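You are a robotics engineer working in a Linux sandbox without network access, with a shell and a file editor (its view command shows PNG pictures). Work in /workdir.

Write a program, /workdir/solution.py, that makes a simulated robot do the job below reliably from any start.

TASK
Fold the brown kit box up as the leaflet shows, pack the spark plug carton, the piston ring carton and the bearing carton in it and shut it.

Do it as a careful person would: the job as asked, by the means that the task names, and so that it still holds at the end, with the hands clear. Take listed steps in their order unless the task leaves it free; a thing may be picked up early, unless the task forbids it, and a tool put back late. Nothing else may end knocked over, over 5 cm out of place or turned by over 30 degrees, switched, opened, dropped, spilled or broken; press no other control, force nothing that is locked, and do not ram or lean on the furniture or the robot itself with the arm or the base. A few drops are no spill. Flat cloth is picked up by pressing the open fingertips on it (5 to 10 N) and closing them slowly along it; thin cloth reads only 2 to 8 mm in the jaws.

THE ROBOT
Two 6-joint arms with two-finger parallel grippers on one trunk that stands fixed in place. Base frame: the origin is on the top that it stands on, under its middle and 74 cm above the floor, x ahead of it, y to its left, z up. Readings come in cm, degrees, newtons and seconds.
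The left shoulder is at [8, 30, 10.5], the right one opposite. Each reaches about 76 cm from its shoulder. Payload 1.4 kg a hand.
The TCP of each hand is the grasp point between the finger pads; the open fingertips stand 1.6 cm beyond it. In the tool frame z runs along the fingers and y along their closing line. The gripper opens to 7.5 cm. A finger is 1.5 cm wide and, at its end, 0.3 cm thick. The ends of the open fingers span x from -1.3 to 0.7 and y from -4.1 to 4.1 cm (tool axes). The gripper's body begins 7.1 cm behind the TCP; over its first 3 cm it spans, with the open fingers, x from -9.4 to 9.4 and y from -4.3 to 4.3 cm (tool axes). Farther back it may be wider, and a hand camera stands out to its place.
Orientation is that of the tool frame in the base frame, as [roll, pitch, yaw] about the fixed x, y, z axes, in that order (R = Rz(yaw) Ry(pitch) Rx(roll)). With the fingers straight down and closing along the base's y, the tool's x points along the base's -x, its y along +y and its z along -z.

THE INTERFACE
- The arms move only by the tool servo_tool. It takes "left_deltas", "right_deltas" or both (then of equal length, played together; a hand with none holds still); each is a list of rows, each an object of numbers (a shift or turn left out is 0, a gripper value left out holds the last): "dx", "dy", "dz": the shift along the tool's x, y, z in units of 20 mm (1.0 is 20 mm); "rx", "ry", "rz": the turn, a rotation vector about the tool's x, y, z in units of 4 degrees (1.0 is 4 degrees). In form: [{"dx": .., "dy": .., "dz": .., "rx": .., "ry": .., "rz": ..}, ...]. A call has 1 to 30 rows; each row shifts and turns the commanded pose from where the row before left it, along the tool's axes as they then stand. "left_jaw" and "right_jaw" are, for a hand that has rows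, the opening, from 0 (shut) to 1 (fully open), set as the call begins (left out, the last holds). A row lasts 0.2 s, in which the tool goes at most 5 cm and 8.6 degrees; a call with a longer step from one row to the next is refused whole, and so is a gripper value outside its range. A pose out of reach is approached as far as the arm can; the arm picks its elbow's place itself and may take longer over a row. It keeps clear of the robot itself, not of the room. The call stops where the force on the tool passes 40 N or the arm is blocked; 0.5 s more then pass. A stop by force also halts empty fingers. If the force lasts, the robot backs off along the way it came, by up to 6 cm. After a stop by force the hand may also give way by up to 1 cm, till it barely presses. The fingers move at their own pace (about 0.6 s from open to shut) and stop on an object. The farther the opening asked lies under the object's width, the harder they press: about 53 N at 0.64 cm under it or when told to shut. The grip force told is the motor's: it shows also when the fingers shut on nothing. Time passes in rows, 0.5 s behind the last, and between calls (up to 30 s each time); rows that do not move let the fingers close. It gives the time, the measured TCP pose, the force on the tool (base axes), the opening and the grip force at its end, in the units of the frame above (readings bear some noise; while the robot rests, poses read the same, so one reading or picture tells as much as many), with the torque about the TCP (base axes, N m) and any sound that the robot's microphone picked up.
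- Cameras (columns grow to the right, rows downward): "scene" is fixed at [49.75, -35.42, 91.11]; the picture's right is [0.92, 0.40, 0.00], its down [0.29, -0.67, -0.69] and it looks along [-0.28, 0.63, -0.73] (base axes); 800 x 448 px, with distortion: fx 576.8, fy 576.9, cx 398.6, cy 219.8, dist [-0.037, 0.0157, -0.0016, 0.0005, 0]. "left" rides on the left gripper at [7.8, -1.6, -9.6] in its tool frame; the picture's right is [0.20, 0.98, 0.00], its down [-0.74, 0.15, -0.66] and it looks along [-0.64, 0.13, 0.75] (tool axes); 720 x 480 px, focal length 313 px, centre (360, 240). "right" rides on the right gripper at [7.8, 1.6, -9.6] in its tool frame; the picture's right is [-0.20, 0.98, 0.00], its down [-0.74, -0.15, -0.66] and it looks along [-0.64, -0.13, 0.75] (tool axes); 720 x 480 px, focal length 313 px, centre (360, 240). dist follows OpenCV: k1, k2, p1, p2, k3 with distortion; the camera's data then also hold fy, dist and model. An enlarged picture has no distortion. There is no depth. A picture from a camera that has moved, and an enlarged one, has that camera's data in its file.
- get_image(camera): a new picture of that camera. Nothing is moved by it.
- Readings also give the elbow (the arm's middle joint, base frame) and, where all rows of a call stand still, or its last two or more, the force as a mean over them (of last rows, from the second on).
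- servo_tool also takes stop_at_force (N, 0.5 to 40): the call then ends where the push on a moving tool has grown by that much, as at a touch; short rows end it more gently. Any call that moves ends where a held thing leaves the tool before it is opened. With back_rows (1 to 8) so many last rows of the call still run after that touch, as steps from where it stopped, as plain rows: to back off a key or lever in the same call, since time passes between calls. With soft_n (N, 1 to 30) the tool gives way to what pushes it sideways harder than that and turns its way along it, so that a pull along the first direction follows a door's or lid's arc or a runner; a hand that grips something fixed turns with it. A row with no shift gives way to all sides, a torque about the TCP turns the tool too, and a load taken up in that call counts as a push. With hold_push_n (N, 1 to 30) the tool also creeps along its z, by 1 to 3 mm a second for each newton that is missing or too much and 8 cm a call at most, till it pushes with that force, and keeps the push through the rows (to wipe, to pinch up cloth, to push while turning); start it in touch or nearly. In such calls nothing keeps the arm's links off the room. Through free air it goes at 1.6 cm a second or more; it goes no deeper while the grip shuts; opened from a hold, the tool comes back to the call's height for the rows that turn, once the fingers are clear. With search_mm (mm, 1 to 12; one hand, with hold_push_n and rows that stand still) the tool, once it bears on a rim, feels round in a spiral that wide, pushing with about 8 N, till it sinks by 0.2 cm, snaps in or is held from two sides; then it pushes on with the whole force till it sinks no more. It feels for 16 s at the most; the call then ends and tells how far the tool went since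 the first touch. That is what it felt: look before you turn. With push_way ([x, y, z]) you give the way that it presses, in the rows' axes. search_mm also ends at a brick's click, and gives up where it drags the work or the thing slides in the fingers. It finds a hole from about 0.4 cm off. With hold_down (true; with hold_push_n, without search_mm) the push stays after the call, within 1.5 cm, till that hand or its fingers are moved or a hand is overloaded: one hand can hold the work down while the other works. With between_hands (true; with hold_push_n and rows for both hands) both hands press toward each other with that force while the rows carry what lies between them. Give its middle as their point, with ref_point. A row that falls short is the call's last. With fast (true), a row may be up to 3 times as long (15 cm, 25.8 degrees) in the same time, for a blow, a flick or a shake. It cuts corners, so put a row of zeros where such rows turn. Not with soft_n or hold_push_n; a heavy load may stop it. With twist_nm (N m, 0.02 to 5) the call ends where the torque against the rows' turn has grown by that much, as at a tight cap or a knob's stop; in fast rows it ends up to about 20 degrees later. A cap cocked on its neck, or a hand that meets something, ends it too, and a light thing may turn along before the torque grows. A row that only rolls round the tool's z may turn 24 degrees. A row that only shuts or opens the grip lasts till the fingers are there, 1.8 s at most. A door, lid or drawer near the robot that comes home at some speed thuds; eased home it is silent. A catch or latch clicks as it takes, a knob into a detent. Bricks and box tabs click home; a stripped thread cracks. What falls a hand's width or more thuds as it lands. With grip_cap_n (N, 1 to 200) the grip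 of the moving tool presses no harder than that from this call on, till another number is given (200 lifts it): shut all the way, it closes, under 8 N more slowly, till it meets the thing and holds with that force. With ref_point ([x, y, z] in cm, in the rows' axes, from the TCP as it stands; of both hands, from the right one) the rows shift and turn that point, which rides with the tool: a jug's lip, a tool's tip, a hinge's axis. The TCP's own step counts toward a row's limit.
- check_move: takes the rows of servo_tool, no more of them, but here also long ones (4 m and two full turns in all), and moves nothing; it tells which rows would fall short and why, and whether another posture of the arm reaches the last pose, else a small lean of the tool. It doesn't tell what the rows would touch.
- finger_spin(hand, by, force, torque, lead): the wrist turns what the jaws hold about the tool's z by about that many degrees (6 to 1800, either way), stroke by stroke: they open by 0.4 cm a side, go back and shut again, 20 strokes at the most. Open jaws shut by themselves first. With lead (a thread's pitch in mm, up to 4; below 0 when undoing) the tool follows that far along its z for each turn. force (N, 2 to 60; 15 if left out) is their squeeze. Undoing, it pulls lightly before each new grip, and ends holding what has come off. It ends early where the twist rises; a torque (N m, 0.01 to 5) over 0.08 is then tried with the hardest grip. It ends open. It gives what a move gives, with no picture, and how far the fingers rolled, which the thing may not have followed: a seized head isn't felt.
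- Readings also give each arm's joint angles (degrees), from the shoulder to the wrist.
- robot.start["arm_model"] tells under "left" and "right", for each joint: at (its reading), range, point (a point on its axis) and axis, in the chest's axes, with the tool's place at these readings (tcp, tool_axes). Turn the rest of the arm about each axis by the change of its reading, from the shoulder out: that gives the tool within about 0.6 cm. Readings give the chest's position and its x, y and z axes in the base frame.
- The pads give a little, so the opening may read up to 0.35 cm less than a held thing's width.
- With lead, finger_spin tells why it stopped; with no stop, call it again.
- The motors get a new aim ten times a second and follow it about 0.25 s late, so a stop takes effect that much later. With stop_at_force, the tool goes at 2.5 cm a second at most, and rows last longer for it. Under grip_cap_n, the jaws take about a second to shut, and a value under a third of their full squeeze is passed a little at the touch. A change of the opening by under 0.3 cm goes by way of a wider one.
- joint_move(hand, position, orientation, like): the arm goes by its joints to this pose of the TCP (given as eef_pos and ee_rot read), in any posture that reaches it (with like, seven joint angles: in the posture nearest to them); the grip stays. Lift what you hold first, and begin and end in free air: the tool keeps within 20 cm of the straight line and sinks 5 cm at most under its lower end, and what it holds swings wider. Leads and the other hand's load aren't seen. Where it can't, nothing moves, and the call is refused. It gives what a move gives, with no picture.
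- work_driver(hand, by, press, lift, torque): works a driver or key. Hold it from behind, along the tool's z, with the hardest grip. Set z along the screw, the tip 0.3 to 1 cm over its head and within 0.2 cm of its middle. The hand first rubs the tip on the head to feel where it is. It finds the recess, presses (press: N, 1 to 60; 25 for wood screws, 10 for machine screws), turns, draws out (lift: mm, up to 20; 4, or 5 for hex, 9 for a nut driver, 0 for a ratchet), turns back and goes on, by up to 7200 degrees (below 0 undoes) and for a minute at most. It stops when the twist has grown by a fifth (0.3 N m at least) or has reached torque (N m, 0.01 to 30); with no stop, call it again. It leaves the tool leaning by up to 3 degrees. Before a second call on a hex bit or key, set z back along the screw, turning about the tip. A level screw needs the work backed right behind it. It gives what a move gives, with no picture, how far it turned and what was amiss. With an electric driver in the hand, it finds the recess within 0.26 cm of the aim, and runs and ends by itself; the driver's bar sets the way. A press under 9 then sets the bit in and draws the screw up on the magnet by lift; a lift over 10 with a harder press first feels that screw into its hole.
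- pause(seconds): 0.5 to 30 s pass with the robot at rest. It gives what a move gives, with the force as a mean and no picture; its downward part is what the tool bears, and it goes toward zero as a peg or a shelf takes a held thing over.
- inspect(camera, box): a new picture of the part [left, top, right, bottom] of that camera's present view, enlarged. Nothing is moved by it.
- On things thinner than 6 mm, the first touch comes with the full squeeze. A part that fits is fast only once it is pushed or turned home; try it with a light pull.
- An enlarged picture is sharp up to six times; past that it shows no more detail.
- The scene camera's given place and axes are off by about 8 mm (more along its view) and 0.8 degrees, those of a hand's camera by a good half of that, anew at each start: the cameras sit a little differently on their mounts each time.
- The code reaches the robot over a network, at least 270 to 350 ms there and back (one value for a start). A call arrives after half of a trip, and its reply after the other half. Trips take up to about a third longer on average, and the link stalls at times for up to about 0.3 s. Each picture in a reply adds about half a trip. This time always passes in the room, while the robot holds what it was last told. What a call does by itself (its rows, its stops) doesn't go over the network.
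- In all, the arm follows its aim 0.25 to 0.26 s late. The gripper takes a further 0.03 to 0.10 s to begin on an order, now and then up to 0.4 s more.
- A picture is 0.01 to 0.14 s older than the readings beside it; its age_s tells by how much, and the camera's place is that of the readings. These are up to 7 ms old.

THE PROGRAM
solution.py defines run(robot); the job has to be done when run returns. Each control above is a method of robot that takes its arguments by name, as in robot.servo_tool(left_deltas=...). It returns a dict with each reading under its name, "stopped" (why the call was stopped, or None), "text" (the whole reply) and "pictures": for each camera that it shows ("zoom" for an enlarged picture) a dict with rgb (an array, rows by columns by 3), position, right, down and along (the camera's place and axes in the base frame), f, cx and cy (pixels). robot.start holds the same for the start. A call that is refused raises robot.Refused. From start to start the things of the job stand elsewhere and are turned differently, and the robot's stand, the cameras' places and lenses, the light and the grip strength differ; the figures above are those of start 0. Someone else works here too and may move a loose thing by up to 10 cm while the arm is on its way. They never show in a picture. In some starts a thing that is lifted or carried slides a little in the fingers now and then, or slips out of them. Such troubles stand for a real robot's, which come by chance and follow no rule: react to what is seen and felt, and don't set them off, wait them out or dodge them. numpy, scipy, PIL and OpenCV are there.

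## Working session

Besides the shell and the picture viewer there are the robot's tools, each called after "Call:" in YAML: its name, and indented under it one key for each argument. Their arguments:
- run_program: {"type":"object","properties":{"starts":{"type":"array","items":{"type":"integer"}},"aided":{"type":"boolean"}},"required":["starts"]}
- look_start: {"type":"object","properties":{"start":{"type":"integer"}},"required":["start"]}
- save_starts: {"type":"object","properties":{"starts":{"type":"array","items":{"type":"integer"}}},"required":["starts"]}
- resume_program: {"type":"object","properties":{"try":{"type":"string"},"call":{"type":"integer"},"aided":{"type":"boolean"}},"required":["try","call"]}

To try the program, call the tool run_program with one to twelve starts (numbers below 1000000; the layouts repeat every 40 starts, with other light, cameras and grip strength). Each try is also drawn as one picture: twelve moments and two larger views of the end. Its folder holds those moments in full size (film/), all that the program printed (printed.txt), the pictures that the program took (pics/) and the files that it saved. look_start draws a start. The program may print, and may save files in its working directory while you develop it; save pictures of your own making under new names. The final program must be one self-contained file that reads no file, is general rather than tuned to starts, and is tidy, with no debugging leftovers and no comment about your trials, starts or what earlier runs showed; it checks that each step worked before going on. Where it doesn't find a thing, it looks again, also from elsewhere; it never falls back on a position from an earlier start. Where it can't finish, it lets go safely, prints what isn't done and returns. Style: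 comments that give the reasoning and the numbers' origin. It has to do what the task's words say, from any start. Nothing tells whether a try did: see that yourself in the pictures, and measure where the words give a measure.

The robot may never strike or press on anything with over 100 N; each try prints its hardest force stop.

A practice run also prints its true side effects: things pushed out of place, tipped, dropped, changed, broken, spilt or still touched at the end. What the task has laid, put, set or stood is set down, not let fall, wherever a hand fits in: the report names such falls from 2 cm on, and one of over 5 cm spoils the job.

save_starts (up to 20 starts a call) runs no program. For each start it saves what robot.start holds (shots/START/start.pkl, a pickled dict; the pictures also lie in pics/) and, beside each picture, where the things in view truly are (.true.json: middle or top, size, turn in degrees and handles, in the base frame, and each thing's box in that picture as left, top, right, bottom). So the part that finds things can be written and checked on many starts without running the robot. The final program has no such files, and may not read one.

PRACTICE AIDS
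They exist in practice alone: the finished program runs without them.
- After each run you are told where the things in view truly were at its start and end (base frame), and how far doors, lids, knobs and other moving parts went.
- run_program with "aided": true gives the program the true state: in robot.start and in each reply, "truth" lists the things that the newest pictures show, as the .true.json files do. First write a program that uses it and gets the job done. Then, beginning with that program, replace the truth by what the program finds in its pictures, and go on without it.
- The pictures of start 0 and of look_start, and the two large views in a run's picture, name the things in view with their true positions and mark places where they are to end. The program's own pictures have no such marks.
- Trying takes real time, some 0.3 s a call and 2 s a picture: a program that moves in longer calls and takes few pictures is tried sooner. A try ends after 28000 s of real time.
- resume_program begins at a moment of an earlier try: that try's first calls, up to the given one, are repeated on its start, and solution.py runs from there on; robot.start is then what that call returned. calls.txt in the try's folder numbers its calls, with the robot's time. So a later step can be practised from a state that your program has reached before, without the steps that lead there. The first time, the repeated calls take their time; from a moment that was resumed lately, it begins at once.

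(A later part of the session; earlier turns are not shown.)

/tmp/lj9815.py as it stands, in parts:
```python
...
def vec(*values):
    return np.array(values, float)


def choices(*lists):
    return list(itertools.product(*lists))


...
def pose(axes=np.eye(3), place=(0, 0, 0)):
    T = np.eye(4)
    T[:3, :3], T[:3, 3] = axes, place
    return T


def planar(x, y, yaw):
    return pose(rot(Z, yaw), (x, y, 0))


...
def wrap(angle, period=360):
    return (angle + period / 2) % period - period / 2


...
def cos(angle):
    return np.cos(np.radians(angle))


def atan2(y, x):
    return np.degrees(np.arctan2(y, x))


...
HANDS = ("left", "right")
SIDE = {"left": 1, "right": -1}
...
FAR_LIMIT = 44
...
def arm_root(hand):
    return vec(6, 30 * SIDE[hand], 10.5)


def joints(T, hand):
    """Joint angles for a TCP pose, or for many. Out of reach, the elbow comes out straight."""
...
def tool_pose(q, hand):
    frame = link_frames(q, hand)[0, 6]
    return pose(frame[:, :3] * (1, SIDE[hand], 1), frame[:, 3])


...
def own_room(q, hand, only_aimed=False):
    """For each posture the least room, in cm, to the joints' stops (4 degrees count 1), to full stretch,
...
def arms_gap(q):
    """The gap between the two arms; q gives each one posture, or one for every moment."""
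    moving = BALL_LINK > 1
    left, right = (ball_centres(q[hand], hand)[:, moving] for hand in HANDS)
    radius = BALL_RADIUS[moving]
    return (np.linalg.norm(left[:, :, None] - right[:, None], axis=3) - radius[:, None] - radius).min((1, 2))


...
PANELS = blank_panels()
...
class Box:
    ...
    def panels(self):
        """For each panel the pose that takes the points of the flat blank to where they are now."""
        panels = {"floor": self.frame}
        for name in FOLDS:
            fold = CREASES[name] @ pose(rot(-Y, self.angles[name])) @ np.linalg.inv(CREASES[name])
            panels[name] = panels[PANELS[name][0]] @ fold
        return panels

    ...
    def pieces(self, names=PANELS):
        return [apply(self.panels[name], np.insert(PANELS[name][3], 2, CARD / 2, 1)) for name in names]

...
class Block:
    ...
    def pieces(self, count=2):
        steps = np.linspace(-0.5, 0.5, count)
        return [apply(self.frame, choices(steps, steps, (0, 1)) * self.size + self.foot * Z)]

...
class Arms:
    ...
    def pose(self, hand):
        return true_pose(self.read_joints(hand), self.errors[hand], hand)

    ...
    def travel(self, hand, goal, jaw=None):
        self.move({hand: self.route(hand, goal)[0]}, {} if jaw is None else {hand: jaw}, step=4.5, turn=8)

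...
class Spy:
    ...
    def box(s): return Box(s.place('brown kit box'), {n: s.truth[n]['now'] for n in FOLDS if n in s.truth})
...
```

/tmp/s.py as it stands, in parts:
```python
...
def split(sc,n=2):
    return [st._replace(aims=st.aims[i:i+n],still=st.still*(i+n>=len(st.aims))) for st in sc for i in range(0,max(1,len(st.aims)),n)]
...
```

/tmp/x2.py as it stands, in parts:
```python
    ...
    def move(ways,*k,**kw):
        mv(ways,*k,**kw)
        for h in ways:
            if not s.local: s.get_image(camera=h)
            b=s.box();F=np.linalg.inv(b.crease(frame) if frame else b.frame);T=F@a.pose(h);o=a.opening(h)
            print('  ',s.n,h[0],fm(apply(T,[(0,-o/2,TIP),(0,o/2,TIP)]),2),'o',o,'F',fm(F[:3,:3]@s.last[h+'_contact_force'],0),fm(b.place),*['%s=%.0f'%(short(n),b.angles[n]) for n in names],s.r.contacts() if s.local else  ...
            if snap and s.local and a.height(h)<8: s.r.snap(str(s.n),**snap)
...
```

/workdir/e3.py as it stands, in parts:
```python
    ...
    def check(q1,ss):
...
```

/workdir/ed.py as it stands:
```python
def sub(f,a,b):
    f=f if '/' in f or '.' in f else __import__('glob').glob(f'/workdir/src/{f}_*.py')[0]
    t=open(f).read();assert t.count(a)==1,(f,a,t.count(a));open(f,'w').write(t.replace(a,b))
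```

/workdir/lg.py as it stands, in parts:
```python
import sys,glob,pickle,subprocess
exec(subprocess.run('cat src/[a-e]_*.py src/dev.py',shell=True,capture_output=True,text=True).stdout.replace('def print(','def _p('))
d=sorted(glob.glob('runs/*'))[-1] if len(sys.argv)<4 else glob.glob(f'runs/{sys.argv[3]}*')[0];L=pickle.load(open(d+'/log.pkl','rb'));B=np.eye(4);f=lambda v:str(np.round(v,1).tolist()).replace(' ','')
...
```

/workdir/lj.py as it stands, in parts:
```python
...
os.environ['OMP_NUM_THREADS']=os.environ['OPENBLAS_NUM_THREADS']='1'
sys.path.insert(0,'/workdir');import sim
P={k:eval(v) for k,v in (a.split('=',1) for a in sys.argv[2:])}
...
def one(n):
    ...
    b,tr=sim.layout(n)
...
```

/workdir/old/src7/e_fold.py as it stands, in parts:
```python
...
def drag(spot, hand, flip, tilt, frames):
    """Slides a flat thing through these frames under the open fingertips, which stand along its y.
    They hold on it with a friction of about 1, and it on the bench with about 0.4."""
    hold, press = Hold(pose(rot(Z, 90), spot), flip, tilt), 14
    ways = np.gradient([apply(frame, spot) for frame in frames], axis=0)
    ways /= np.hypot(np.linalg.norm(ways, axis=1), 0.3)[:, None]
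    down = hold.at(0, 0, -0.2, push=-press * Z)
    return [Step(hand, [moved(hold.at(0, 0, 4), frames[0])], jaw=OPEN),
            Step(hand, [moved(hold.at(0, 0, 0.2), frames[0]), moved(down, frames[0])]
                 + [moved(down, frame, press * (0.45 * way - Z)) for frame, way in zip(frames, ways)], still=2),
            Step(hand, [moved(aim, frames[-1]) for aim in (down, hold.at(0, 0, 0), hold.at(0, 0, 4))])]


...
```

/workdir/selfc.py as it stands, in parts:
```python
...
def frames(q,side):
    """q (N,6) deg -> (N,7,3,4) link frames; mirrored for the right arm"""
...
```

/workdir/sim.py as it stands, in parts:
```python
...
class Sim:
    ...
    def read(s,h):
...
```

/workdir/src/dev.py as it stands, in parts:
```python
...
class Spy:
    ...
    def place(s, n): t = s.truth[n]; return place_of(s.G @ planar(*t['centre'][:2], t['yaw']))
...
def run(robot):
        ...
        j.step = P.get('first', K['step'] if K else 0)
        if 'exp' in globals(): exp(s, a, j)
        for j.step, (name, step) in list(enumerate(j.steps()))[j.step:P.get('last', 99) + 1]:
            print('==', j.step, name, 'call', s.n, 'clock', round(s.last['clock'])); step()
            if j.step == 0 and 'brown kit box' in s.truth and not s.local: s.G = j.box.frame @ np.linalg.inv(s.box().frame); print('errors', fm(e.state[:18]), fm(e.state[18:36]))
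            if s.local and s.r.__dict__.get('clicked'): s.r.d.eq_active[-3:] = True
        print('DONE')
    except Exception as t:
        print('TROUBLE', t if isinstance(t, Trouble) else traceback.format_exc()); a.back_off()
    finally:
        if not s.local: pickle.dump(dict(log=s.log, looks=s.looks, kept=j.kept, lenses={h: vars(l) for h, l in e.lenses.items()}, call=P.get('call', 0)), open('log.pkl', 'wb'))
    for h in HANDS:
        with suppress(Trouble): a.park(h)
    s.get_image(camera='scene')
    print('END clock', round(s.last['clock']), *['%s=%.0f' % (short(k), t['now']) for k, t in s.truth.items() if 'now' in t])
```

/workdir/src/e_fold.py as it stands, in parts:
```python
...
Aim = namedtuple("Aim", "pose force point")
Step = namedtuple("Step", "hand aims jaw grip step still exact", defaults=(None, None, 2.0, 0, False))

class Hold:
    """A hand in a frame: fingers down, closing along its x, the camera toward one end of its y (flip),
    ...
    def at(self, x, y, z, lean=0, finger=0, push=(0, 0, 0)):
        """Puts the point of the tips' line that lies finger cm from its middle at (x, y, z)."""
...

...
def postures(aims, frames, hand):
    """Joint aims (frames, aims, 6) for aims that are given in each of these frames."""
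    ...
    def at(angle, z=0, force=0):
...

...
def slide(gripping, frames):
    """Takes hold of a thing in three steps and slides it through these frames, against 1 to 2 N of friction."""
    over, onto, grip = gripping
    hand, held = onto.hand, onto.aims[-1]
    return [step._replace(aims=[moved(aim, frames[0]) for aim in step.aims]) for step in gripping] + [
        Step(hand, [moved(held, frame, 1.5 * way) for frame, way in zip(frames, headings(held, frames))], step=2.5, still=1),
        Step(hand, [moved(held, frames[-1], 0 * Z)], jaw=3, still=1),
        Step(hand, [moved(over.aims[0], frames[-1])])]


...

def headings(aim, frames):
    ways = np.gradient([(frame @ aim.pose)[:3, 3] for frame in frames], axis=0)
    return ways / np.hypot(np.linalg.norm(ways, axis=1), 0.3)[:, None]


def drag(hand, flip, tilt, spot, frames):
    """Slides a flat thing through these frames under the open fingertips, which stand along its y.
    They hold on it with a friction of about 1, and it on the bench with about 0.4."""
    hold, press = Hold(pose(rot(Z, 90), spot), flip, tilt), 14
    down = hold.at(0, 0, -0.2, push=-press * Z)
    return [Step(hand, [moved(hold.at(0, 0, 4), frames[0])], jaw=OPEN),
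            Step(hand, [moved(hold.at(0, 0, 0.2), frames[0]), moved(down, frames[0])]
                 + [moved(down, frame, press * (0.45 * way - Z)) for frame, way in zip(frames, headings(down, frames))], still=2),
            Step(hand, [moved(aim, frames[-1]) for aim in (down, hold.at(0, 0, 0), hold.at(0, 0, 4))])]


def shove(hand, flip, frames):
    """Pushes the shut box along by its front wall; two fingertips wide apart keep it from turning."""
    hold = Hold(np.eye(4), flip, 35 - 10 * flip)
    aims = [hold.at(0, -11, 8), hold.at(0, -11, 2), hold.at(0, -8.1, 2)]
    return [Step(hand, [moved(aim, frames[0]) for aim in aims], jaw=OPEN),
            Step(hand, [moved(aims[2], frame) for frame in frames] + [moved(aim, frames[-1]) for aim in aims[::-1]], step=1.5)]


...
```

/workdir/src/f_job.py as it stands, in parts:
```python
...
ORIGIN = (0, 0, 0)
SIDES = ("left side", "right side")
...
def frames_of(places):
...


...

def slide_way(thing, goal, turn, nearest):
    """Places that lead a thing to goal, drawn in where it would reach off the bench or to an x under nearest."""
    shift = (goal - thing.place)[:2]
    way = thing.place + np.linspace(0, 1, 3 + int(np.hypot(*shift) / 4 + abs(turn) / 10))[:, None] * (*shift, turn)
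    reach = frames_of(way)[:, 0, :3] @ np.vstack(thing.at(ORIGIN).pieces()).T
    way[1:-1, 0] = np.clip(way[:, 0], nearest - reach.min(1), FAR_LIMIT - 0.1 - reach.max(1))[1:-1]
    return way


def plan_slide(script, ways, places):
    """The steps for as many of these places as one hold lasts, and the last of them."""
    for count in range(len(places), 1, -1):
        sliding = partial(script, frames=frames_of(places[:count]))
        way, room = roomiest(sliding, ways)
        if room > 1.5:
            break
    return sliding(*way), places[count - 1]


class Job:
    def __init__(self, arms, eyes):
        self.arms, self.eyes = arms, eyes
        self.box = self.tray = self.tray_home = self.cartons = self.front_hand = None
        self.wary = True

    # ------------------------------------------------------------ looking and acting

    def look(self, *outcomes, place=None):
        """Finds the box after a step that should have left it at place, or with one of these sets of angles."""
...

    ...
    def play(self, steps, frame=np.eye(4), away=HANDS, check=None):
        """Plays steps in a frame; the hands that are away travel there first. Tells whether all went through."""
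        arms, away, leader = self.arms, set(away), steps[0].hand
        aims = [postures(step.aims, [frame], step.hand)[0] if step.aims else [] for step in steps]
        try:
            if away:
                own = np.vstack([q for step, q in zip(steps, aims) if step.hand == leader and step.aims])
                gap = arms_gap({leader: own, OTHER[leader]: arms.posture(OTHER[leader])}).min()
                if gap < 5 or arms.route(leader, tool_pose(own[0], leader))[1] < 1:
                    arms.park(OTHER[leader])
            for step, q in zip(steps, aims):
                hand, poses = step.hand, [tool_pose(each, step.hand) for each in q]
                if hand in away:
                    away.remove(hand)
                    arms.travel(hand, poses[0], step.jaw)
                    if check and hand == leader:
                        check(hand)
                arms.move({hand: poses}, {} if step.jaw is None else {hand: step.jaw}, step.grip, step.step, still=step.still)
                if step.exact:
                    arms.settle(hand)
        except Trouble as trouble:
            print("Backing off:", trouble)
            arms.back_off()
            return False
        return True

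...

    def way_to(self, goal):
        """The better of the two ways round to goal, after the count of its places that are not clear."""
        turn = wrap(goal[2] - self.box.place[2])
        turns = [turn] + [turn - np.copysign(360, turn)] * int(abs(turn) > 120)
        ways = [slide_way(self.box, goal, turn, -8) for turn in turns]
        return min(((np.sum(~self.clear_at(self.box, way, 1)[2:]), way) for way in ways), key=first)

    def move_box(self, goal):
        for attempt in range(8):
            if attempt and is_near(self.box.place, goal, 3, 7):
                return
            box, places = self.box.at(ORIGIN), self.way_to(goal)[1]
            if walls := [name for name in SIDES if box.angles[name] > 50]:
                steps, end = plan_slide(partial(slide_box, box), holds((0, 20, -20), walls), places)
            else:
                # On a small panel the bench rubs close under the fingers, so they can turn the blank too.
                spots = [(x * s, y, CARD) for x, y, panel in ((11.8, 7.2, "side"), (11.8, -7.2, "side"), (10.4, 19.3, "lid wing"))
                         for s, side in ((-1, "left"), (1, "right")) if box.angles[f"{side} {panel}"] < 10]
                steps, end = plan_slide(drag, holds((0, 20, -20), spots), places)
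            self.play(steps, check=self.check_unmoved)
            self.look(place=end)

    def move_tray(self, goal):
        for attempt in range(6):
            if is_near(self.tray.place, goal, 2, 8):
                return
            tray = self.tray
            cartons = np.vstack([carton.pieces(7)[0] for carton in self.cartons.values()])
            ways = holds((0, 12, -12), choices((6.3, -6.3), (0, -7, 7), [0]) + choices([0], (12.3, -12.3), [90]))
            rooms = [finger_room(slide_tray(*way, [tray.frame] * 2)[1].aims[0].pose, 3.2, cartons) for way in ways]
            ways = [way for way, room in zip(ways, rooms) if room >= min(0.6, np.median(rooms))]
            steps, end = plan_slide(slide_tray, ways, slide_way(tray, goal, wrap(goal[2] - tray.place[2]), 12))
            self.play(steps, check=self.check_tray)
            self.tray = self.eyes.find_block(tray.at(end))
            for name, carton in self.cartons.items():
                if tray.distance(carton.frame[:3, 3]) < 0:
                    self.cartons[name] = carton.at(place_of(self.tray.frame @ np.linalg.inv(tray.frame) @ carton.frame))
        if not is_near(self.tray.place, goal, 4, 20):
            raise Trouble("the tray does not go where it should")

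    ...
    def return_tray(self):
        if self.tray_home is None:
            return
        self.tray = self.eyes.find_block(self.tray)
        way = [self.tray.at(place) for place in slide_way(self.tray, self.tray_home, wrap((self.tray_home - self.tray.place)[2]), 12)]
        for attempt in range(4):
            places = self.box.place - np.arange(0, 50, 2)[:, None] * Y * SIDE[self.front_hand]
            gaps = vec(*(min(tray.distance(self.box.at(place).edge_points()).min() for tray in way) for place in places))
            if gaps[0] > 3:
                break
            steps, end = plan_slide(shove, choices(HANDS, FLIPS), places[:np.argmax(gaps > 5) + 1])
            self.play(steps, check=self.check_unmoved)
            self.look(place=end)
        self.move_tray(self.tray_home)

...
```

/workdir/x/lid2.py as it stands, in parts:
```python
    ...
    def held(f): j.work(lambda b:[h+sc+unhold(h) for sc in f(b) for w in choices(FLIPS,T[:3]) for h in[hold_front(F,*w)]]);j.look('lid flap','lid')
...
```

```bash
cd /workdir; cat >> ed.py <<'EOF'
def put(f,a,b,new):
    f=f if '/' in f or '.' in f else __import__('glob').glob(f'/workdir/src/{f}_*.py')[0]
    t=open(f).read();assert t.count(a)==1,(f,a,t.count(a));i=t.index(a);j=t.index(b,i) if b else len(t);open(f,'w').write(t[:i]+new+t[j:])
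EOF
cat > /tmp/e.py <<'EOF'
import sys,re;sys.path.insert(0,'/workdir')
from ed import *
put('e','def drag(','def shove(','''def drag(hand, spot, frames):
    """Four steps that slide flat card through these frames under the shut fingertips, the wrist at ease.
    They hold on it with a friction of about 1, and it on the bench with about 0.4."""
    press, points = 12, frames[:, :2] @ vec(*spot, 0, 1)
    holds = [Hold(planar(*point, atan2(y, x) - 90), -1, np.clip(np.hypot(x, y) - 34, 0, 20))
             for point, (x, y) in zip(points, points - arm_root(hand)[:2])]
    return [Step(hand, [holds[0].at(0, 0, 4)], jaw=0.5),
            Step(hand, [holds[0].at(0, 0, 0.3), holds[0].at(0, 0, 0, push=-press * Z)]),
            Step(hand, [hold.at(0, 0, 0, push=press * (0.45 * way @ hold.frame[:2, :3] - Z))
                        for hold, way in zip(holds, headings(points))], step=2.5, still=2),
            Step(hand, [holds[-1].at(0, 0, z, push=-force * Z) for z, force in ((0, press), (0.3, 0), (4, 0))])]


''')
put('e','def headings(','def drag(','''def headings(points):
    ways = np.gradient(points, axis=0)
    return ways / np.hypot(np.linalg.norm(ways, axis=1), 0.3)[:, None]


''')
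sub('e','''    hand, held = onto.hand, onto.aims[-1]
''','''    hand, held = onto.hand, onto.aims[-1]
    ways = headings(np.array(frames)[:, :3] @ held.pose[:, 3])
''')
sub('e','zip(frames, headings(held, frames))','zip(frames, ways)')
sub('e','''still exact", defaults=(None, None, 2.0, 0, False))''','''still exact with_next", defaults=(None, None, 2.0, 0, False, False))''')
sub('f','''            for step, q in zip(steps, aims):
                hand, poses = step.hand, [tool_pose(each, step.hand) for each in q]
                if hand in away:
                    away.remove(hand)
                    arms.travel(hand, poses[0], step.jaw)
                    if check and hand == leader:
                        check(hand)
                arms.move({hand: poses}, {} if step.jaw is None else {hand: step.jaw}, step.grip, step.step, still=step.still)
''','''            for step, q in zip(steps, aims):
                hand = step.hand
                ways[hand] = [tool_pose(each, hand) for each in q]
                if hand in away:
                    away.remove(hand)
                    arms.travel(hand, ways[hand][0], step.jaw)
                    if check and hand == leader:
                        check(hand)
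                if not step.with_next:
                    arms.move(ways, {} if step.jaw is None else {hand: step.jaw}, step.grip, step.step, still=step.still)
                    ways = {}
''')
sub('f','arms, away, leader = self.arms, set(away), steps[0].hand','arms, away, leader, ways = self.arms, set(away), steps[0].hand, {}')
sub('f','''class Job:''','''def plan_drag(box, places):
    """The steps that drag the flat blank as far along these places as one hold lasts, and where it gets to.
    It takes two hands to turn it. Where only one reaches, that tows it by a point ahead of its middle, unturned."""
    spots = [(3 * outline.mean(0) + 2 * corner) / 5 for name, (*_, outline) in PANELS.items() for corner in outline[:4]
             if box.panels[name][2, 2] > cos(8) and name in ("floor", "lid", "front wall", *SIDES)]

    def tracks(hand, spots, places):
        for spot in spots:
            steps = drag(hand, spot, frames_of(places))
            q = joints([aim.pose for aim in steps[2].aims], hand)
            yield steps, spot, q, np.minimum(own_room(q, hand), own_room(postures(steps[2].aims, [np.eye(4)], hand)[0], hand, True))

    best = (3, None, None)
    for left, right in choices(*([track for track in tracks(hand, spots, places) if track[3][0] > 2] for hand in HANDS)):
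        if (span := np.linalg.norm(left[1] - right[1])) > 18:
            room = np.min([left[3], right[3], arms_gap({"left": left[2], "right": right[2]}) - 1], 0)
            if count := np.cumprod(room > 2).sum():
                steps = left[0][:2] + right[0][:2] + [step for a, b in zip(left[0][2:], right[0][2:]) for step in (a._replace(with_next=True), b)]
                best = max(best, (count + min(*room[:count], 5) / 10 + span / 100, steps, places[count - 1]), key=first)
    if best[1]:
        return best[1:]
    places = slide_way(box, places[-1] if len(places) < 9 else places[2 * len(places) // 3], 0, -8)
    way = box.frame[:2, :2].T @ (places[-1] - places[0])[:2]
    spot = vec(0, 5.5) + 4 * way / np.hypot(*way)
    count, hand = max((np.cumprod(next(tracks(hand, [spot], places))[3] > 1).sum(), hand) for hand in HANDS)
    return drag(hand, spot, frames_of(places[:max(count, 2)])), places[max(count, 2) - 1]


class Job:''')
put('f','''                # On a small panel''','''            self.play(steps, check=self.check_unmoved)
            self.look(place=end)

    def move_tray''','''                steps, end = plan_drag(self.box, places)
''')
EOF
python3 /tmp/e.py; time timeout 570 python3 lj.py [7,0,14,31,11,25,35,34] last=0; for n in 7 0 14 31 11 25 35 34; do echo; grep -v "^==\|^END\|^DONE" /tmp/lj/$n/out.txt | cut -c1-130 | sed 's/  z .*//' | tr '\n' ';'; done
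```

```text
7 22s move box:2 TROUBLE Traceback (most recent call last): END clock 42 lfe=0 lbe=-0 ls=0 llw=-0 rfe=0 rbe=-0 rs=0 rlw=-0 iw=0 wt=0 fw=0 lf=0 lid=0 bw=-0
0 14s move box:2 TROUBLE Traceback (most recent call last): END clock 23 lfe=0 lbe=-0 ls=0 llw=-0 rfe=0 rbe=-0 rs=0 rlw=-0 iw=0 wt=0 fw=0 lf=0 lid=0 bw=-0
14 21s move box:2 TROUBLE Traceback (most recent call last): END clock 47 lfe=0 lbe=-0 ls=0 llw=-0 rfe=0 rbe=-0 rs=0 rlw=-0 iw=0 wt=0 fw=0 lf=0 lid=0 bw=-0
31 26s move box:2 TROUBLE Traceback (most recent call last): END clock 47 lfe=0 lbe=-0 ls=0 llw=-0 rfe=0 rbe=-0 rs=0 rlw=-0 iw=0 wt=0 fw=0 lf=0 lid=0 bw=-0
11 26s move box:2 TROUBLE Traceback (most recent call last): END clock 44 lfe=0 lbe=-0 ls=0 llw=-0 rfe=0 rbe=-0 rs=0 rlw=-0 iw=0 wt=0 fw=0 lf=0 lid=0 bw=-0
25 27s move box:2 TROUBLE Traceback (most recent call last): END clock 45 lfe=0 lbe=-0 ls=0 llw=-0 rfe=0 rbe=-0 rs=0 rlw=-0 iw=0 wt=0 fw=0 lf=0 lid=0 bw=-0
35 24s move box:2 TROUBLE Traceback (most recent call last): END clock 42 lfe=0 lbe=-0 ls=0 llw=-0 rfe=0 rbe=-0 rs=0 rlw=-0 iw=0 wt=0 fw=0 lf=0 lid=0 bw=-0
34 21s move box:2 TROUBLE Traceback (most recent call last): END clock 39 lfe=0 lbe=-0 ls=0 llw=-0 rfe=0 rbe=-0 rs=0 rlw=-0 iw=0 wt=0 fw=0 lf=0 lid=0 bw=-0

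13 move tray to [29.5,-31,90];15 spot black [23.6,-26.9,7];23 spot black [28.9,-31.2,89];25 look [15.9,6.9,-94];25 move box to [24,0,0];TROUBLE Traceback (most recent call last):;  File "/tmp/lj9849.py", line 1878, in run;    print('==', j.step, name, 'call', s.n, 'clock', round(s.last['clock'])); step();                                                                             ~~~~^^;  File "/tmp/lj9849.py", line 1579, in clear_bench;    self.move_box(vec(24, 0, 90 + 90 * side));    ~~~~~~~~~~~~~^^^^^^^^^^^^^^^^^^^^^^^^^^^^;  File "/tmp/lj9849.py", line 1848, in move_box;    def move_box(j, goal): print(j.s.n, 'move box to', fm(goal)); super().move_box(goal);                                                                  ~~~~~~~~~~~~~~~~^^^^^^;  File "/tmp/lj9849.py", line 1509, in move_box;    steps, end = plan_drag(self.box, places);                 ~~~~~~~~~^^^^^^^^^^^^^^^^^^;  File "/tmp/lj9849.py", line 1398, in plan_drag;    spots = [(3 * outline.mean(0) + 2 * corner) / 5 for name, (*_, outline) in PANELS.items() for corner in outline[:4];                  ^^^^^^^^^^^^;AttributeError: 'list' object has no attribute 'mean';;
13 move box to [24,0,180];TROUBLE Traceback (most recent call last):;  File "/tmp/lj9849.py", line 1878, in run;    print('==', j.step, name, 'call', s.n, 'clock', round(s.last['clock'])); step();                                                                             ~~~~^^;  File "/tmp/lj9849.py", line 1579, in clear_bench;    self.move_box(vec(24, 0, 90 + 90 * side));    ~~~~~~~~~~~~~^^^^^^^^^^^^^^^^^^^^^^^^^^^^;  File "/tmp/lj9849.py", line 1848, in move_box;    def move_box(j, goal): print(j.s.n, 'move box to', fm(goal)); super().move_box(goal);                                                                  ~~~~~~~~~~~~~~~~^^^^^^;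  File "/tmp/lj9849.py", line 1509, in move_box;    steps, end = plan_drag(self.box, places);                 ~~~~~~~~~^^^^^^^^^^^^^^^^^^;  File "/tmp/lj9849.py", line 1398, in plan_drag;    spots = [(3 * outline.mean(0) + 2 * corner) / 5 for name, (*_, outline) in PANELS.items() for corner in outline[:4];                  ^^^^^^^^^^^^;AttributeError: 'list' object has no attribute 'mean';;
13 move tray to [29.5,-31,-90];16 spot black [21.2,6.2,-3];24 spot black [29.7,-31,-89];26 look [18.1,47,-12];26 move box to [24,0,0];TROUBLE Traceback (most recent call last):;  File "/tmp/lj9849.py", line 1878, in run;    print('==', j.step, name, 'call', s.n, 'clock', round(s.last['clock'])); step();                                                                             ~~~~^^;  File "/tmp/lj9849.py", line 1579, in clear_bench;    self.move_box(vec(24, 0, 90 + 90 * side));    ~~~~~~~~~~~~~^^^^^^^^^^^^^^^^^^^^^^^^^^^^;  File "/tmp/lj9849.py", line 1848, in move_box;    def move_box(j, goal): print(j.s.n, 'move box to', fm(goal)); super().move_box(goal);                                                                  ~~~~~~~~~~~~~~~~^^^^^^;  File "/tmp/lj9849.py", line 1509, in move_box;    steps, end = plan_drag(self.box, places);                 ~~~~~~~~~^^^^^^^^^^^^^^^^^^;  File "/tmp/lj9849.py", line 1398, in plan_drag;    spots = [(3 * outline.mean(0) + 2 * corner) / 5 for name, (*_, outline) in PANELS.items() for corner in outline[:4];                  ^^^^^^^^^^^^;AttributeError: 'list' object has no attribute 'mean';;
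13 move tray to [29.5,31,90];16 spot black [18.4,-2.8,16];24 spot black [29.5,30.9,90];26 look [22.4,-48.8,144];26 move box to [24,0,180];TROUBLE Traceback (most recent call last):;  File "/tmp/lj9849.py", line 1878, in run;    print('==', j.step, name, 'call', s.n, 'clock', round(s.last['clock'])); step();                                                                             ~~~~^^;  File "/tmp/lj9849.py", line 1579, in clear_bench;    self.move_box(vec(24, 0, 90 + 90 * side));    ~~~~~~~~~~~~~^^^^^^^^^^^^^^^^^^^^^^^^^^^^;  File "/tmp/lj9849.py", line 1848, in move_box;    def move_box(j, goal): print(j.s.n, 'move box to', fm(goal)); super().move_box(goal);                                                                  ~~~~~~~~~~~~~~~~^^^^^^;  File "/tmp/lj9849.py", line 1509, in move_box;    steps, end = plan_drag(self.box, places);                 ~~~~~~~~~^^^^^^^^^^^^^^^^^^;  File "/tmp/lj9849.py", line 1398, in plan_drag;    spots = [(3 * outline.mean(0) + 2 * corner) / 5 for name, (*_, outline) in PANELS.items() for corner in outline[:4];                  ^^^^^^^^^^^^;AttributeError: 'list' object has no attribute 'mean';;
13 move tray to [29.5,31,90];15 spot black [25.4,6.4,53];23 spot black [29.7,30.9,90];25 look [26.5,-38.1,-160];25 move box to [24,0,180];TROUBLE Traceback (most recent call last):;  File "/tmp/lj9849.py", line 1878, in run;    print('==', j.step, name, 'call', s.n, 'clock', round(s.last['clock'])); step();                                                                             ~~~~^^;  File "/tmp/lj9849.py", line 1579, in clear_bench;    self.move_box(vec(24, 0, 90 + 90 * side));    ~~~~~~~~~~~~~^^^^^^^^^^^^^^^^^^^^^^^^^^^^;  File "/tmp/lj9849.py", line 1848, in move_box;    def move_box(j, goal): print(j.s.n, 'move box to', fm(goal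)); super().move_box(goal);                                                                  ~~~~~~~~~~~~~~~~^^^^^^;  File "/tmp/lj9849.py", line 1509, in move_box;    steps, end = plan_drag(self.box, places);                 ~~~~~~~~~^^^^^^^^^^^^^^^^^^;  File "/tmp/lj9849.py", line 1398, in plan_drag;    spots = [(3 * outline.mean(0) + 2 * corner) / 5 for name, (*_, outline) in PANELS.items() for corner in outline[:4];                  ^^^^^^^^^^^^;AttributeError: 'list' object has no attribute 'mean';;
13 move tray to [29.5,31,-90];16 spot black [14.7,14.3,-95];24 spot black [29.4,31.1,-89];26 look [23.7,-22,102];26 move box to [24,0,180];TROUBLE Traceback (most recent call last):;  File "/tmp/lj9849.py", line 1878, in run;    print('==', j.step, name, 'call', s.n, 'clock', round(s.last['clock'])); step();                                                                             ~~~~^^;  File "/tmp/lj9849.py", line 1579, in clear_bench;    self.move_box(vec(24, 0, 90 + 90 * side));    ~~~~~~~~~~~~~^^^^^^^^^^^^^^^^^^^^^^^^^^^^;  File "/tmp/lj9849.py", line 1848, in move_box;    def move_box(j, goal): print(j.s.n, 'move box to', fm(goal)); super().move_box(goal);                                                                  ~~~~~~~~~~~~~~~~^^^^^^;  File "/tmp/lj9849.py", line 1509, in move_box;    steps, end = plan_drag(self.box, places);                 ~~~~~~~~~^^^^^^^^^^^^^^^^^^;  File "/tmp/lj9849.py", line 1398, in plan_drag;    spots = [(3 * outline.mean(0) + 2 * corner) / 5 for name, (*_, outline) in PANELS.items() for corner in outline[:4];                  ^^^^^^^^^^^^;AttributeError: 'list' object has no attribute 'mean';;
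13 move tray to [29.5,-31,90];15 spot black [27.3,5.1,20];23 spot black [29,-31,89];25 look [16.2,47.4,176];25 move box to [24,0,0];TROUBLE Traceback (most recent call last):;  File "/tmp/lj9849.py", line 1878, in run;    print('==', j.step, name, 'call', s.n, 'clock', round(s.last['clock'])); step();                                                                             ~~~~^^;  File "/tmp/lj9849.py", line 1579, in clear_bench;    self.move_box(vec(24, 0, 90 + 90 * side));    ~~~~~~~~~~~~~^^^^^^^^^^^^^^^^^^^^^^^^^^^^;  File "/tmp/lj9849.py", line 1848, in move_box;    def move_box(j, goal): print(j.s.n, 'move box to', fm(goal)); super().move_box(goal);                                                                  ~~~~~~~~~~~~~~~~^^^^^^;  File "/tmp/lj9849.py", line 1509, in move_box;    steps, end = plan_drag(self.box, places);                 ~~~~~~~~~^^^^^^^^^^^^^^^^^^;  File "/tmp/lj9849.py", line 1398, in plan_drag;    spots = [(3 * outline.mean(0) + 2 * corner) / 5 for name, (*_, outline) in PANELS.items() for corner in outline[:4];                  ^^^^^^^^^^^^;AttributeError: 'list' object has no attribute 'mean';;
13 move tray to [29.5,31,-90];15 spot black [30.1,22.5,-91];23 spot black [29.7,31.2,-89];25 look [26.7,-27.2,-156];25 move box to [24,0,180];TROUBLE Traceback (most recent call last):;  File "/tmp/lj9849.py", line 1878, in run;    print('==', j.step, name, 'call', s.n, 'clock', round(s.last['clock'])); step();                                                                             ~~~~^^;  File "/tmp/lj9849.py", line 1579, in clear_bench;    self.move_box(vec(24, 0, 90 + 90 * side));    ~~~~~~~~~~~~~^^^^^^^^^^^^^^^^^^^^^^^^^^^^;  File "/tmp/lj9849.py", line 1848, in move_box;    def move_box(j, goal): print(j.s.n, 'move box to', fm(goal));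 super().move_box(goal);                                                                  ~~~~~~~~~~~~~~~~^^^^^^;  File "/tmp/lj9849.py", line 1509, in move_box;    steps, end = plan_drag(self.box, places);                 ~~~~~~~~~^^^^^^^^^^^^^^^^^^;  File "/tmp/lj9849.py", line 1398, in plan_drag;    spots = [(3 * outline.mean(0) + 2 * corner) / 5 for name, (*_, outline) in PANELS.items() for corner in outline[:4];                  ^^^^^^^^^^^^;AttributeError: 'list' object has no attribute 'mean';;
real	1m36.186s
user	2m38.894s
sys	0m17.024s
```

```bash
cd /workdir; cat > /tmp/e.py <<'EOF'
import sys,re;sys.path.insert(0,'/workdir')
from ed import *
sub('f','3 * outline.mean(0) + 2 * corner','3 * np.mean(outline, 0) + 2 * vec(*corner)')
sub('f','for corner in outline[:4]','for corner in outline')
put('f','def slide_way(','def plan_slide','''def slide_way(thing, goal, turn, low, high):
    """Places that lead a thing to goal, drawn in where it would reach beyond the least or the greatest x and y."""
    shift = (goal - thing.place)[:2]
    way = thing.place + np.linspace(0, 1, 3 + int(np.hypot(*shift) / 4 + abs(turn) / 10))[:, None] * (*shift, turn)
    reach = frames_of(way)[:, :2, :3] @ np.vstack(thing.at(ORIGIN).pieces()).T
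    way[1:-1, :2] = np.clip(way[:, :2], low - reach.min(2), high - reach.max(2))[1:-1]
    return way


def tray_way(tray, goal):
    return slide_way(tray, goal, wrap(goal[2] - tray.place[2]), (12, -99), (FAR_LIMIT, 99))


''')
sub('f','slide_way(tray, goal, wrap(goal[2] - tray.place[2]), 12)','tray_way(tray, goal)')
sub('f','slide_way(self.tray, self.tray_home, wrap((self.tray_home - self.tray.place)[2]), 12)','tray_way(self.tray, self.tray_home)')
sub('f','slide_way(self.box, goal, turn, -8) for','self.box_way(goal, turn) for')
sub('f','''    def way_to(self, goal):''','''    def box_way(self, goal, turn):
        side = SIDE[self.tray_hand]
        near, far = sorted((side * (min(side * self.tray.pieces()[0][:, 1]) - 2.5), -99 * side))
        return slide_way(self.box, goal, turn, (-8, near), (FAR_LIMIT - 0.1, far))

    def way_to(self, goal):''')
put('f','''    if best[1]:
        return best[1:]''','class Job','''    return best[1] and best[1:]


def plan_tow(box, places):
    way = box.frame[:2, :2].T @ (places[-1] - places[0])[:2]
    spot = vec(0, 5.5) + 4 * way / np.hypot(*way)
    count, hand = max((np.cumprod(drag_track(hand, spot, places)[2] > 1).sum(), hand) for hand in HANDS)
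    places = places[:max(count, 2)]
    return drag(hand, spot, frames_of(places)), places[-1]


''')
put('f','''
    def tracks(''','''    return best[1] and''','''    tracks = [[(spot, *track) for spot in spots if (track := drag_track(hand, spot, places))[2][0] > 2] for hand in HANDS]
    best = (3, None)
    for (spot, left, q_left, left_room), (other_spot, right, q_right, right_room) in choices(*tracks):
        if (span := np.linalg.norm(spot - other_spot)) > 18:
            room = np.min([left_room, right_room, arms_gap({"left": q_left, "right": q_right}) - 1], 0)
            count = np.cumprod(room > 2).sum()
            steps = left[:2] + right[:2] + [step for n in (2, 3) for step in (left[n]._replace(with_next=True), right[n])]
            best = max(best, (count + room[:count].min(initial=5) / 10 + span / 100, steps, places[count - 1]), key=first)
''')
sub('f','def plan_drag(box','''def drag_track(hand, spot, places):
    """A hand's steps for dragging, and its posture and room at each of the places."""
    steps = drag(hand, spot, frames_of(places))
    q, aimed = joints([aim.pose for aim in steps[2].aims], hand), postures(steps[2].aims, [np.eye(4)], hand)[0]
    return steps, q, np.minimum(own_room(q, hand), own_room(aimed, hand, True))


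def plan_drag(box''')
sub('f','plan_drag(self.box, places)','plan_drag(self.box, places) or plan_tow(self.box, self.box_way(goal, 0)[:-1])')
for f in ('src/f_job.py','src/dev.py'):
    t=open(f).read().replace('front_hand','tray_hand').replace('traceback.format_exc()',"'|'.join(l.strip() for l in traceback.format_exc().split('\\n') if '^^' not in l)[-330:]");open(f,'w').write(t)
EOF
python3 /tmp/e.py; cat > ol <<'EOF'
#!/bin/bash
for n in "$@"; do f=/tmp/lj/$n/out.txt; [ -f "$n/out.txt" ] && f=$n/out.txt; echo "[$n]"; grep -v "^END\|^DONE" $f | cut -c1-${W:-150} | sed 's/  z .*//; s/move box to/MB/; s/move tray to/MT/; s/ look / /; s/ room / /; s/ left / L /; s/ right / R /' | tr '\n' ';'; echo; done
EOF
chmod +x ol; sed -i "s/l for l in L.split('\\\\n') if/l[:400 if l[0]!='E' else 14] for l in L.split('\\\\n') if/" lj.py; time timeout 570 python3 lj.py [7,35] last=0; ./ol 7 35
```

```text
7 35s move box:1 DONE END clock 110 
35 53s move box:1 TIGHT:48 DONE END clock 164 
[7]
== 0 find the things and make call 0 clock 0;13 MT [29.5,-31,90];15 spot black [23.6,-26.9,7];23 spot black [28.9,-31.2,89];25 [15.9,6.9,-94];25 MB [24,0,0];36 [21.1,1.8,-20];47 [23.1,0.2,-8];58 [23.5,0,-6];62 [23.5,0,-6];
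[35]
== 0 find the things and make call 0 clock 0;13 MT [29.5,-31,90];15 spot black [27.3,5.1,20];23 spot black [29,-31,89];25 [16.2,47.4,176];25 MB [24,0,0];  ! 27 ['TIGHT R row 20 q[81. 64. 14. 80. 90. -0.] joint,reach,own [2.  0.  3.1] apart -0.9'];  ! 28 ['TIGHT R row 2 q[81. 65. 23. 71. 90. -0.] joint,reach,own [4.2 0.2 3. ] apart -1.4'];  ! 29 ['TIGHT R row 0 q[81. 73. 17. 70. 90. -0.] joint,reach,own [3.8 0.  2.8] apart -1.5'];  ! 30 ['TIGHT R row 0 q[81. 82. 15. 77. 91. -1.] joint,reach,own [2.6 0.  2.5] apart 0.5'];  ! 31 ['TIGHT R row 5 q[80. 75. 15. 70. 90.  0.] joint,reach,own [3.2 0.  3.1] apart -0.6'];  ! 32 ['TIGHT R row 0 q[80. 67. 14. 77. 90.  0.] joint,reach,own [2.7 0.  3.2] apart -0.1'];33 [16.4,47.9,176];  ! 34 ['TIGHT R row 11 q[81. 63. 14. 81. 92. -6.] joint,reach,own [1.8 0.  3.2] apart -0.6'];  ! 35 ['TIGHT R row 2 q[81. 65. 23. 71. 90.  0.] joint,reach,own [4.2 0.2 3.2] apart -1.0'];  ! 36 ['TIGHT R row 0 q[81. 74. 17. 70. 90.  0.] joint,reach,own [3.8 0.  3. ] apart -1.0'];  ! 37 ['TIGHT R row 0 q[81. 82. 15. 77. 91. -0.] joint,reach,own [2.7 0.  2.6] apart 0.8'];  ! 38 ['TIGHT R row 5 q[80. 75. 15. 70. 90.  0.] joint,reach,own [3.2 0.  3.1] apart -0.5'];  ! 39 ['TIGHT R row 0 q[80. 67. 14. 77. 90.  0.] joint,reach,own [2.7 0.  3.3] apart -0.1'];40 [16.6,48.4,176];  ! 41 ['TIGHT R row 12 q[81. 64. 14. 80. 90.  0.] joint,reach,own [1.9 0.  3.2] apart -0.7'];  ! 42 ['TIGHT R row 2 q[81. 66. 23. 71. 90.  0.] joint,reach,own [4.3 0.2 3. ] apart -1.2'];  ! 43 ['TIGHT R row 0 q[81. 74. 17. 69. 90.  0.] joint,reach,own [3.7 0.  2.8] apart -1.3'];  ! 44 ['TIGHT R row 0 q[81. 82. 15. 77. 91. -0.] joint,reach,own [2.7 0.  2.5] apart 0.7'];  ! 45 ['TIGHT R row 5 q[80. 75. 15. 70. 90.  0.] joint,reach,own [3.2 0.  3.1] apart -0.4'];  ! 46 ['TIGHT R row 0 q[80.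 67. 14. 77. 90.  0.] joint,reach,own [2.7 0.  3.3] apart -0.1'];47 [16.8,48.9,176];  ! 48 ['TIGHT R row 12 q[81. 64. 14. 80. 90.  0.] joint,reach,own [1.9 0.  3.2] apart -0.7'];  ! 49 ['TIGHT R row 2 q[81. 66. 23. 71. 90.  0.] joint,reach,own [4.3 0.2 3. ] apart -1.1'];  ! 50 ['TIGHT R row 0 q[81. 74. 17. 69. 90.  0.] joint,reach,own [3.7 0.  2.8] apart -1.2'];  ! 51 ['TIGHT R row 0 q[81. 83. 15. 77. 91. -0.] joint,reach,own [2.7 0.  2.5] apart 0.8'];  ! 52 ['TIGHT R row 5 q[80. 75. 15. 70. 90.  0.] joint,reach,own [3.2 0.  3.1] apart -0.3'];  ! 53 ['TIGHT R row 0 q[80. 67. 14. 77. 90.  0.] joint,reach,own [2.7 0.  3.3] apart -0.0'];54 [16.9,49.4,176];  ! 55 ['TIGHT R row 12 q[81. 64. 14. 80. 90.  0.] joint,reach,own [1.9 0.  3.2] apart -0.7'];  ! 56 ['TIGHT R row 2 q[81. 66. 24. 71. 90.  0.] joint,reach,own [4.3 0.2 3. ] apart -1.1'];  ! 57 ['TIGHT R row 0 q[81. 74. 17. 69. 90.  0.] joint,reach,own [3.7 0.  2.8] apart -1.2'];  ! 58 ['TIGHT R row 0 q[81. 83. 15. 77. 91. -0.] joint,reach,own [2.7 0.  2.5] apart 0.8'];  ! 59 ['TIGHT R row 5 q[80. 75. 15. 70. 90.  0.] joint,reach,own [3.2 0.  3.1] apart -0.3'];  ! 60 ['TIGHT R row 0 q[80. 67. 14. 77. 90.  0.] joint,reach,own [2.7 0.  3.3] apart -0.1'];61 [17.1,50,176];  ! 62 ['TIGHT R row 12 q[81. 64. 14. 80. 90.  0.] joint,reach,own [1.9 0.  3.2] apart -0.6'];  ! 63 ['TIGHT R row 4 q[81. 74. 15. 72. 90.  0.] joint,reach,own [3.2 0.  2.9] apart -1.1'];  ! 64 ['TIGHT R row 0 q[81. 74. 17. 69. 90.  0.] joint,reach,own [3.7 0.  2.8] apart -1.1'];  ! 65 ['TIGHT R row 0 q[81. 83. 15. 77. 91. -0.] joint,reach,own [2.8 0.  2.5] apart 0.9'];  ! 66 ['TIGHT R row 5 q[80. 75. 15. 70. 90.  0.] joint,reach,own [3.2 0.  3.2] apart -0.3'];  ! 67 ['TIGHT R row 0 q[80. 67. 14. 77. 90.  0.] joint,reach,own [2.8 0.  3.3] apart -0.0'];68 [17.3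,50.8,176];  ! 69 ['TIGHT R row 12 q[81. 64. 14. 80. 90.  0.] joint,reach,own [1.9 0.  3.3] apart -0.6'];  ! 70 ['TIGHT R row 4 q[81. 74. 15. 72. 90.  0.] joint,reach,own [3.2 0.  2.9] apart -1.1'];  ! 71 ['TIGHT R row 0 q[81. 74. 17. 69. 90.  0.] joint,reach,own [3.7 0.  2.8] apart -1.0'];  ! 72 ['TIGHT R row 0 q[81. 83. 15. 77. 91. -0.] joint,reach,own [2.8 0.  2.5] apart 0.9'];  ! 73 ['TIGHT R row 5 q[80. 75. 15. 69. 90.  0.] joint,reach,own [3.2 0.  3.2] apart -0.2'];  ! 74 ['TIGHT R row 0 q[80. 67. 14. 77. 90.  0.] joint,reach,own [2.8 0.  3.3] apart -0.1'];75 [17.6,51.6,175];  ! 76 ['TIGHT R row 12 q[81. 64. 14. 80. 90.  0.] joint,reach,own [1.9 0.  3.3] apart -0.6'];  ! 77 ['TIGHT R row 4 q[81. 74. 15. 72. 90.  0.] joint,reach,own [3.2 0.  2.9] apart -1.0'];  ! 78 ['TIGHT R row 0 q[81. 75. 17. 69. 90.  0.] joint,reach,own [3.7 0.  2.8] apart -1.0'];  ! 79 ['TIGHT R row 0 q[81. 83. 15. 77. 91. -0.] joint,reach,own [2.8 0.  2.5] apart 1.0'];  ! 80 ['TIGHT R row 6 q[80. 72. 17. 70. 90.  0.] joint,reach,own [3.7 0.  3.3] apart -0.2'];  ! 81 ['TIGHT R row 0 q[80. 69. 15. 75. 90.  0.] joint,reach,own [3.1 0.  3.2] apart -0.4'];82 [17.8,52.6,175];85 [17.8,52.6,175];
real	0m53.035s
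user	1m21.070s
sys	0m5.300s
```

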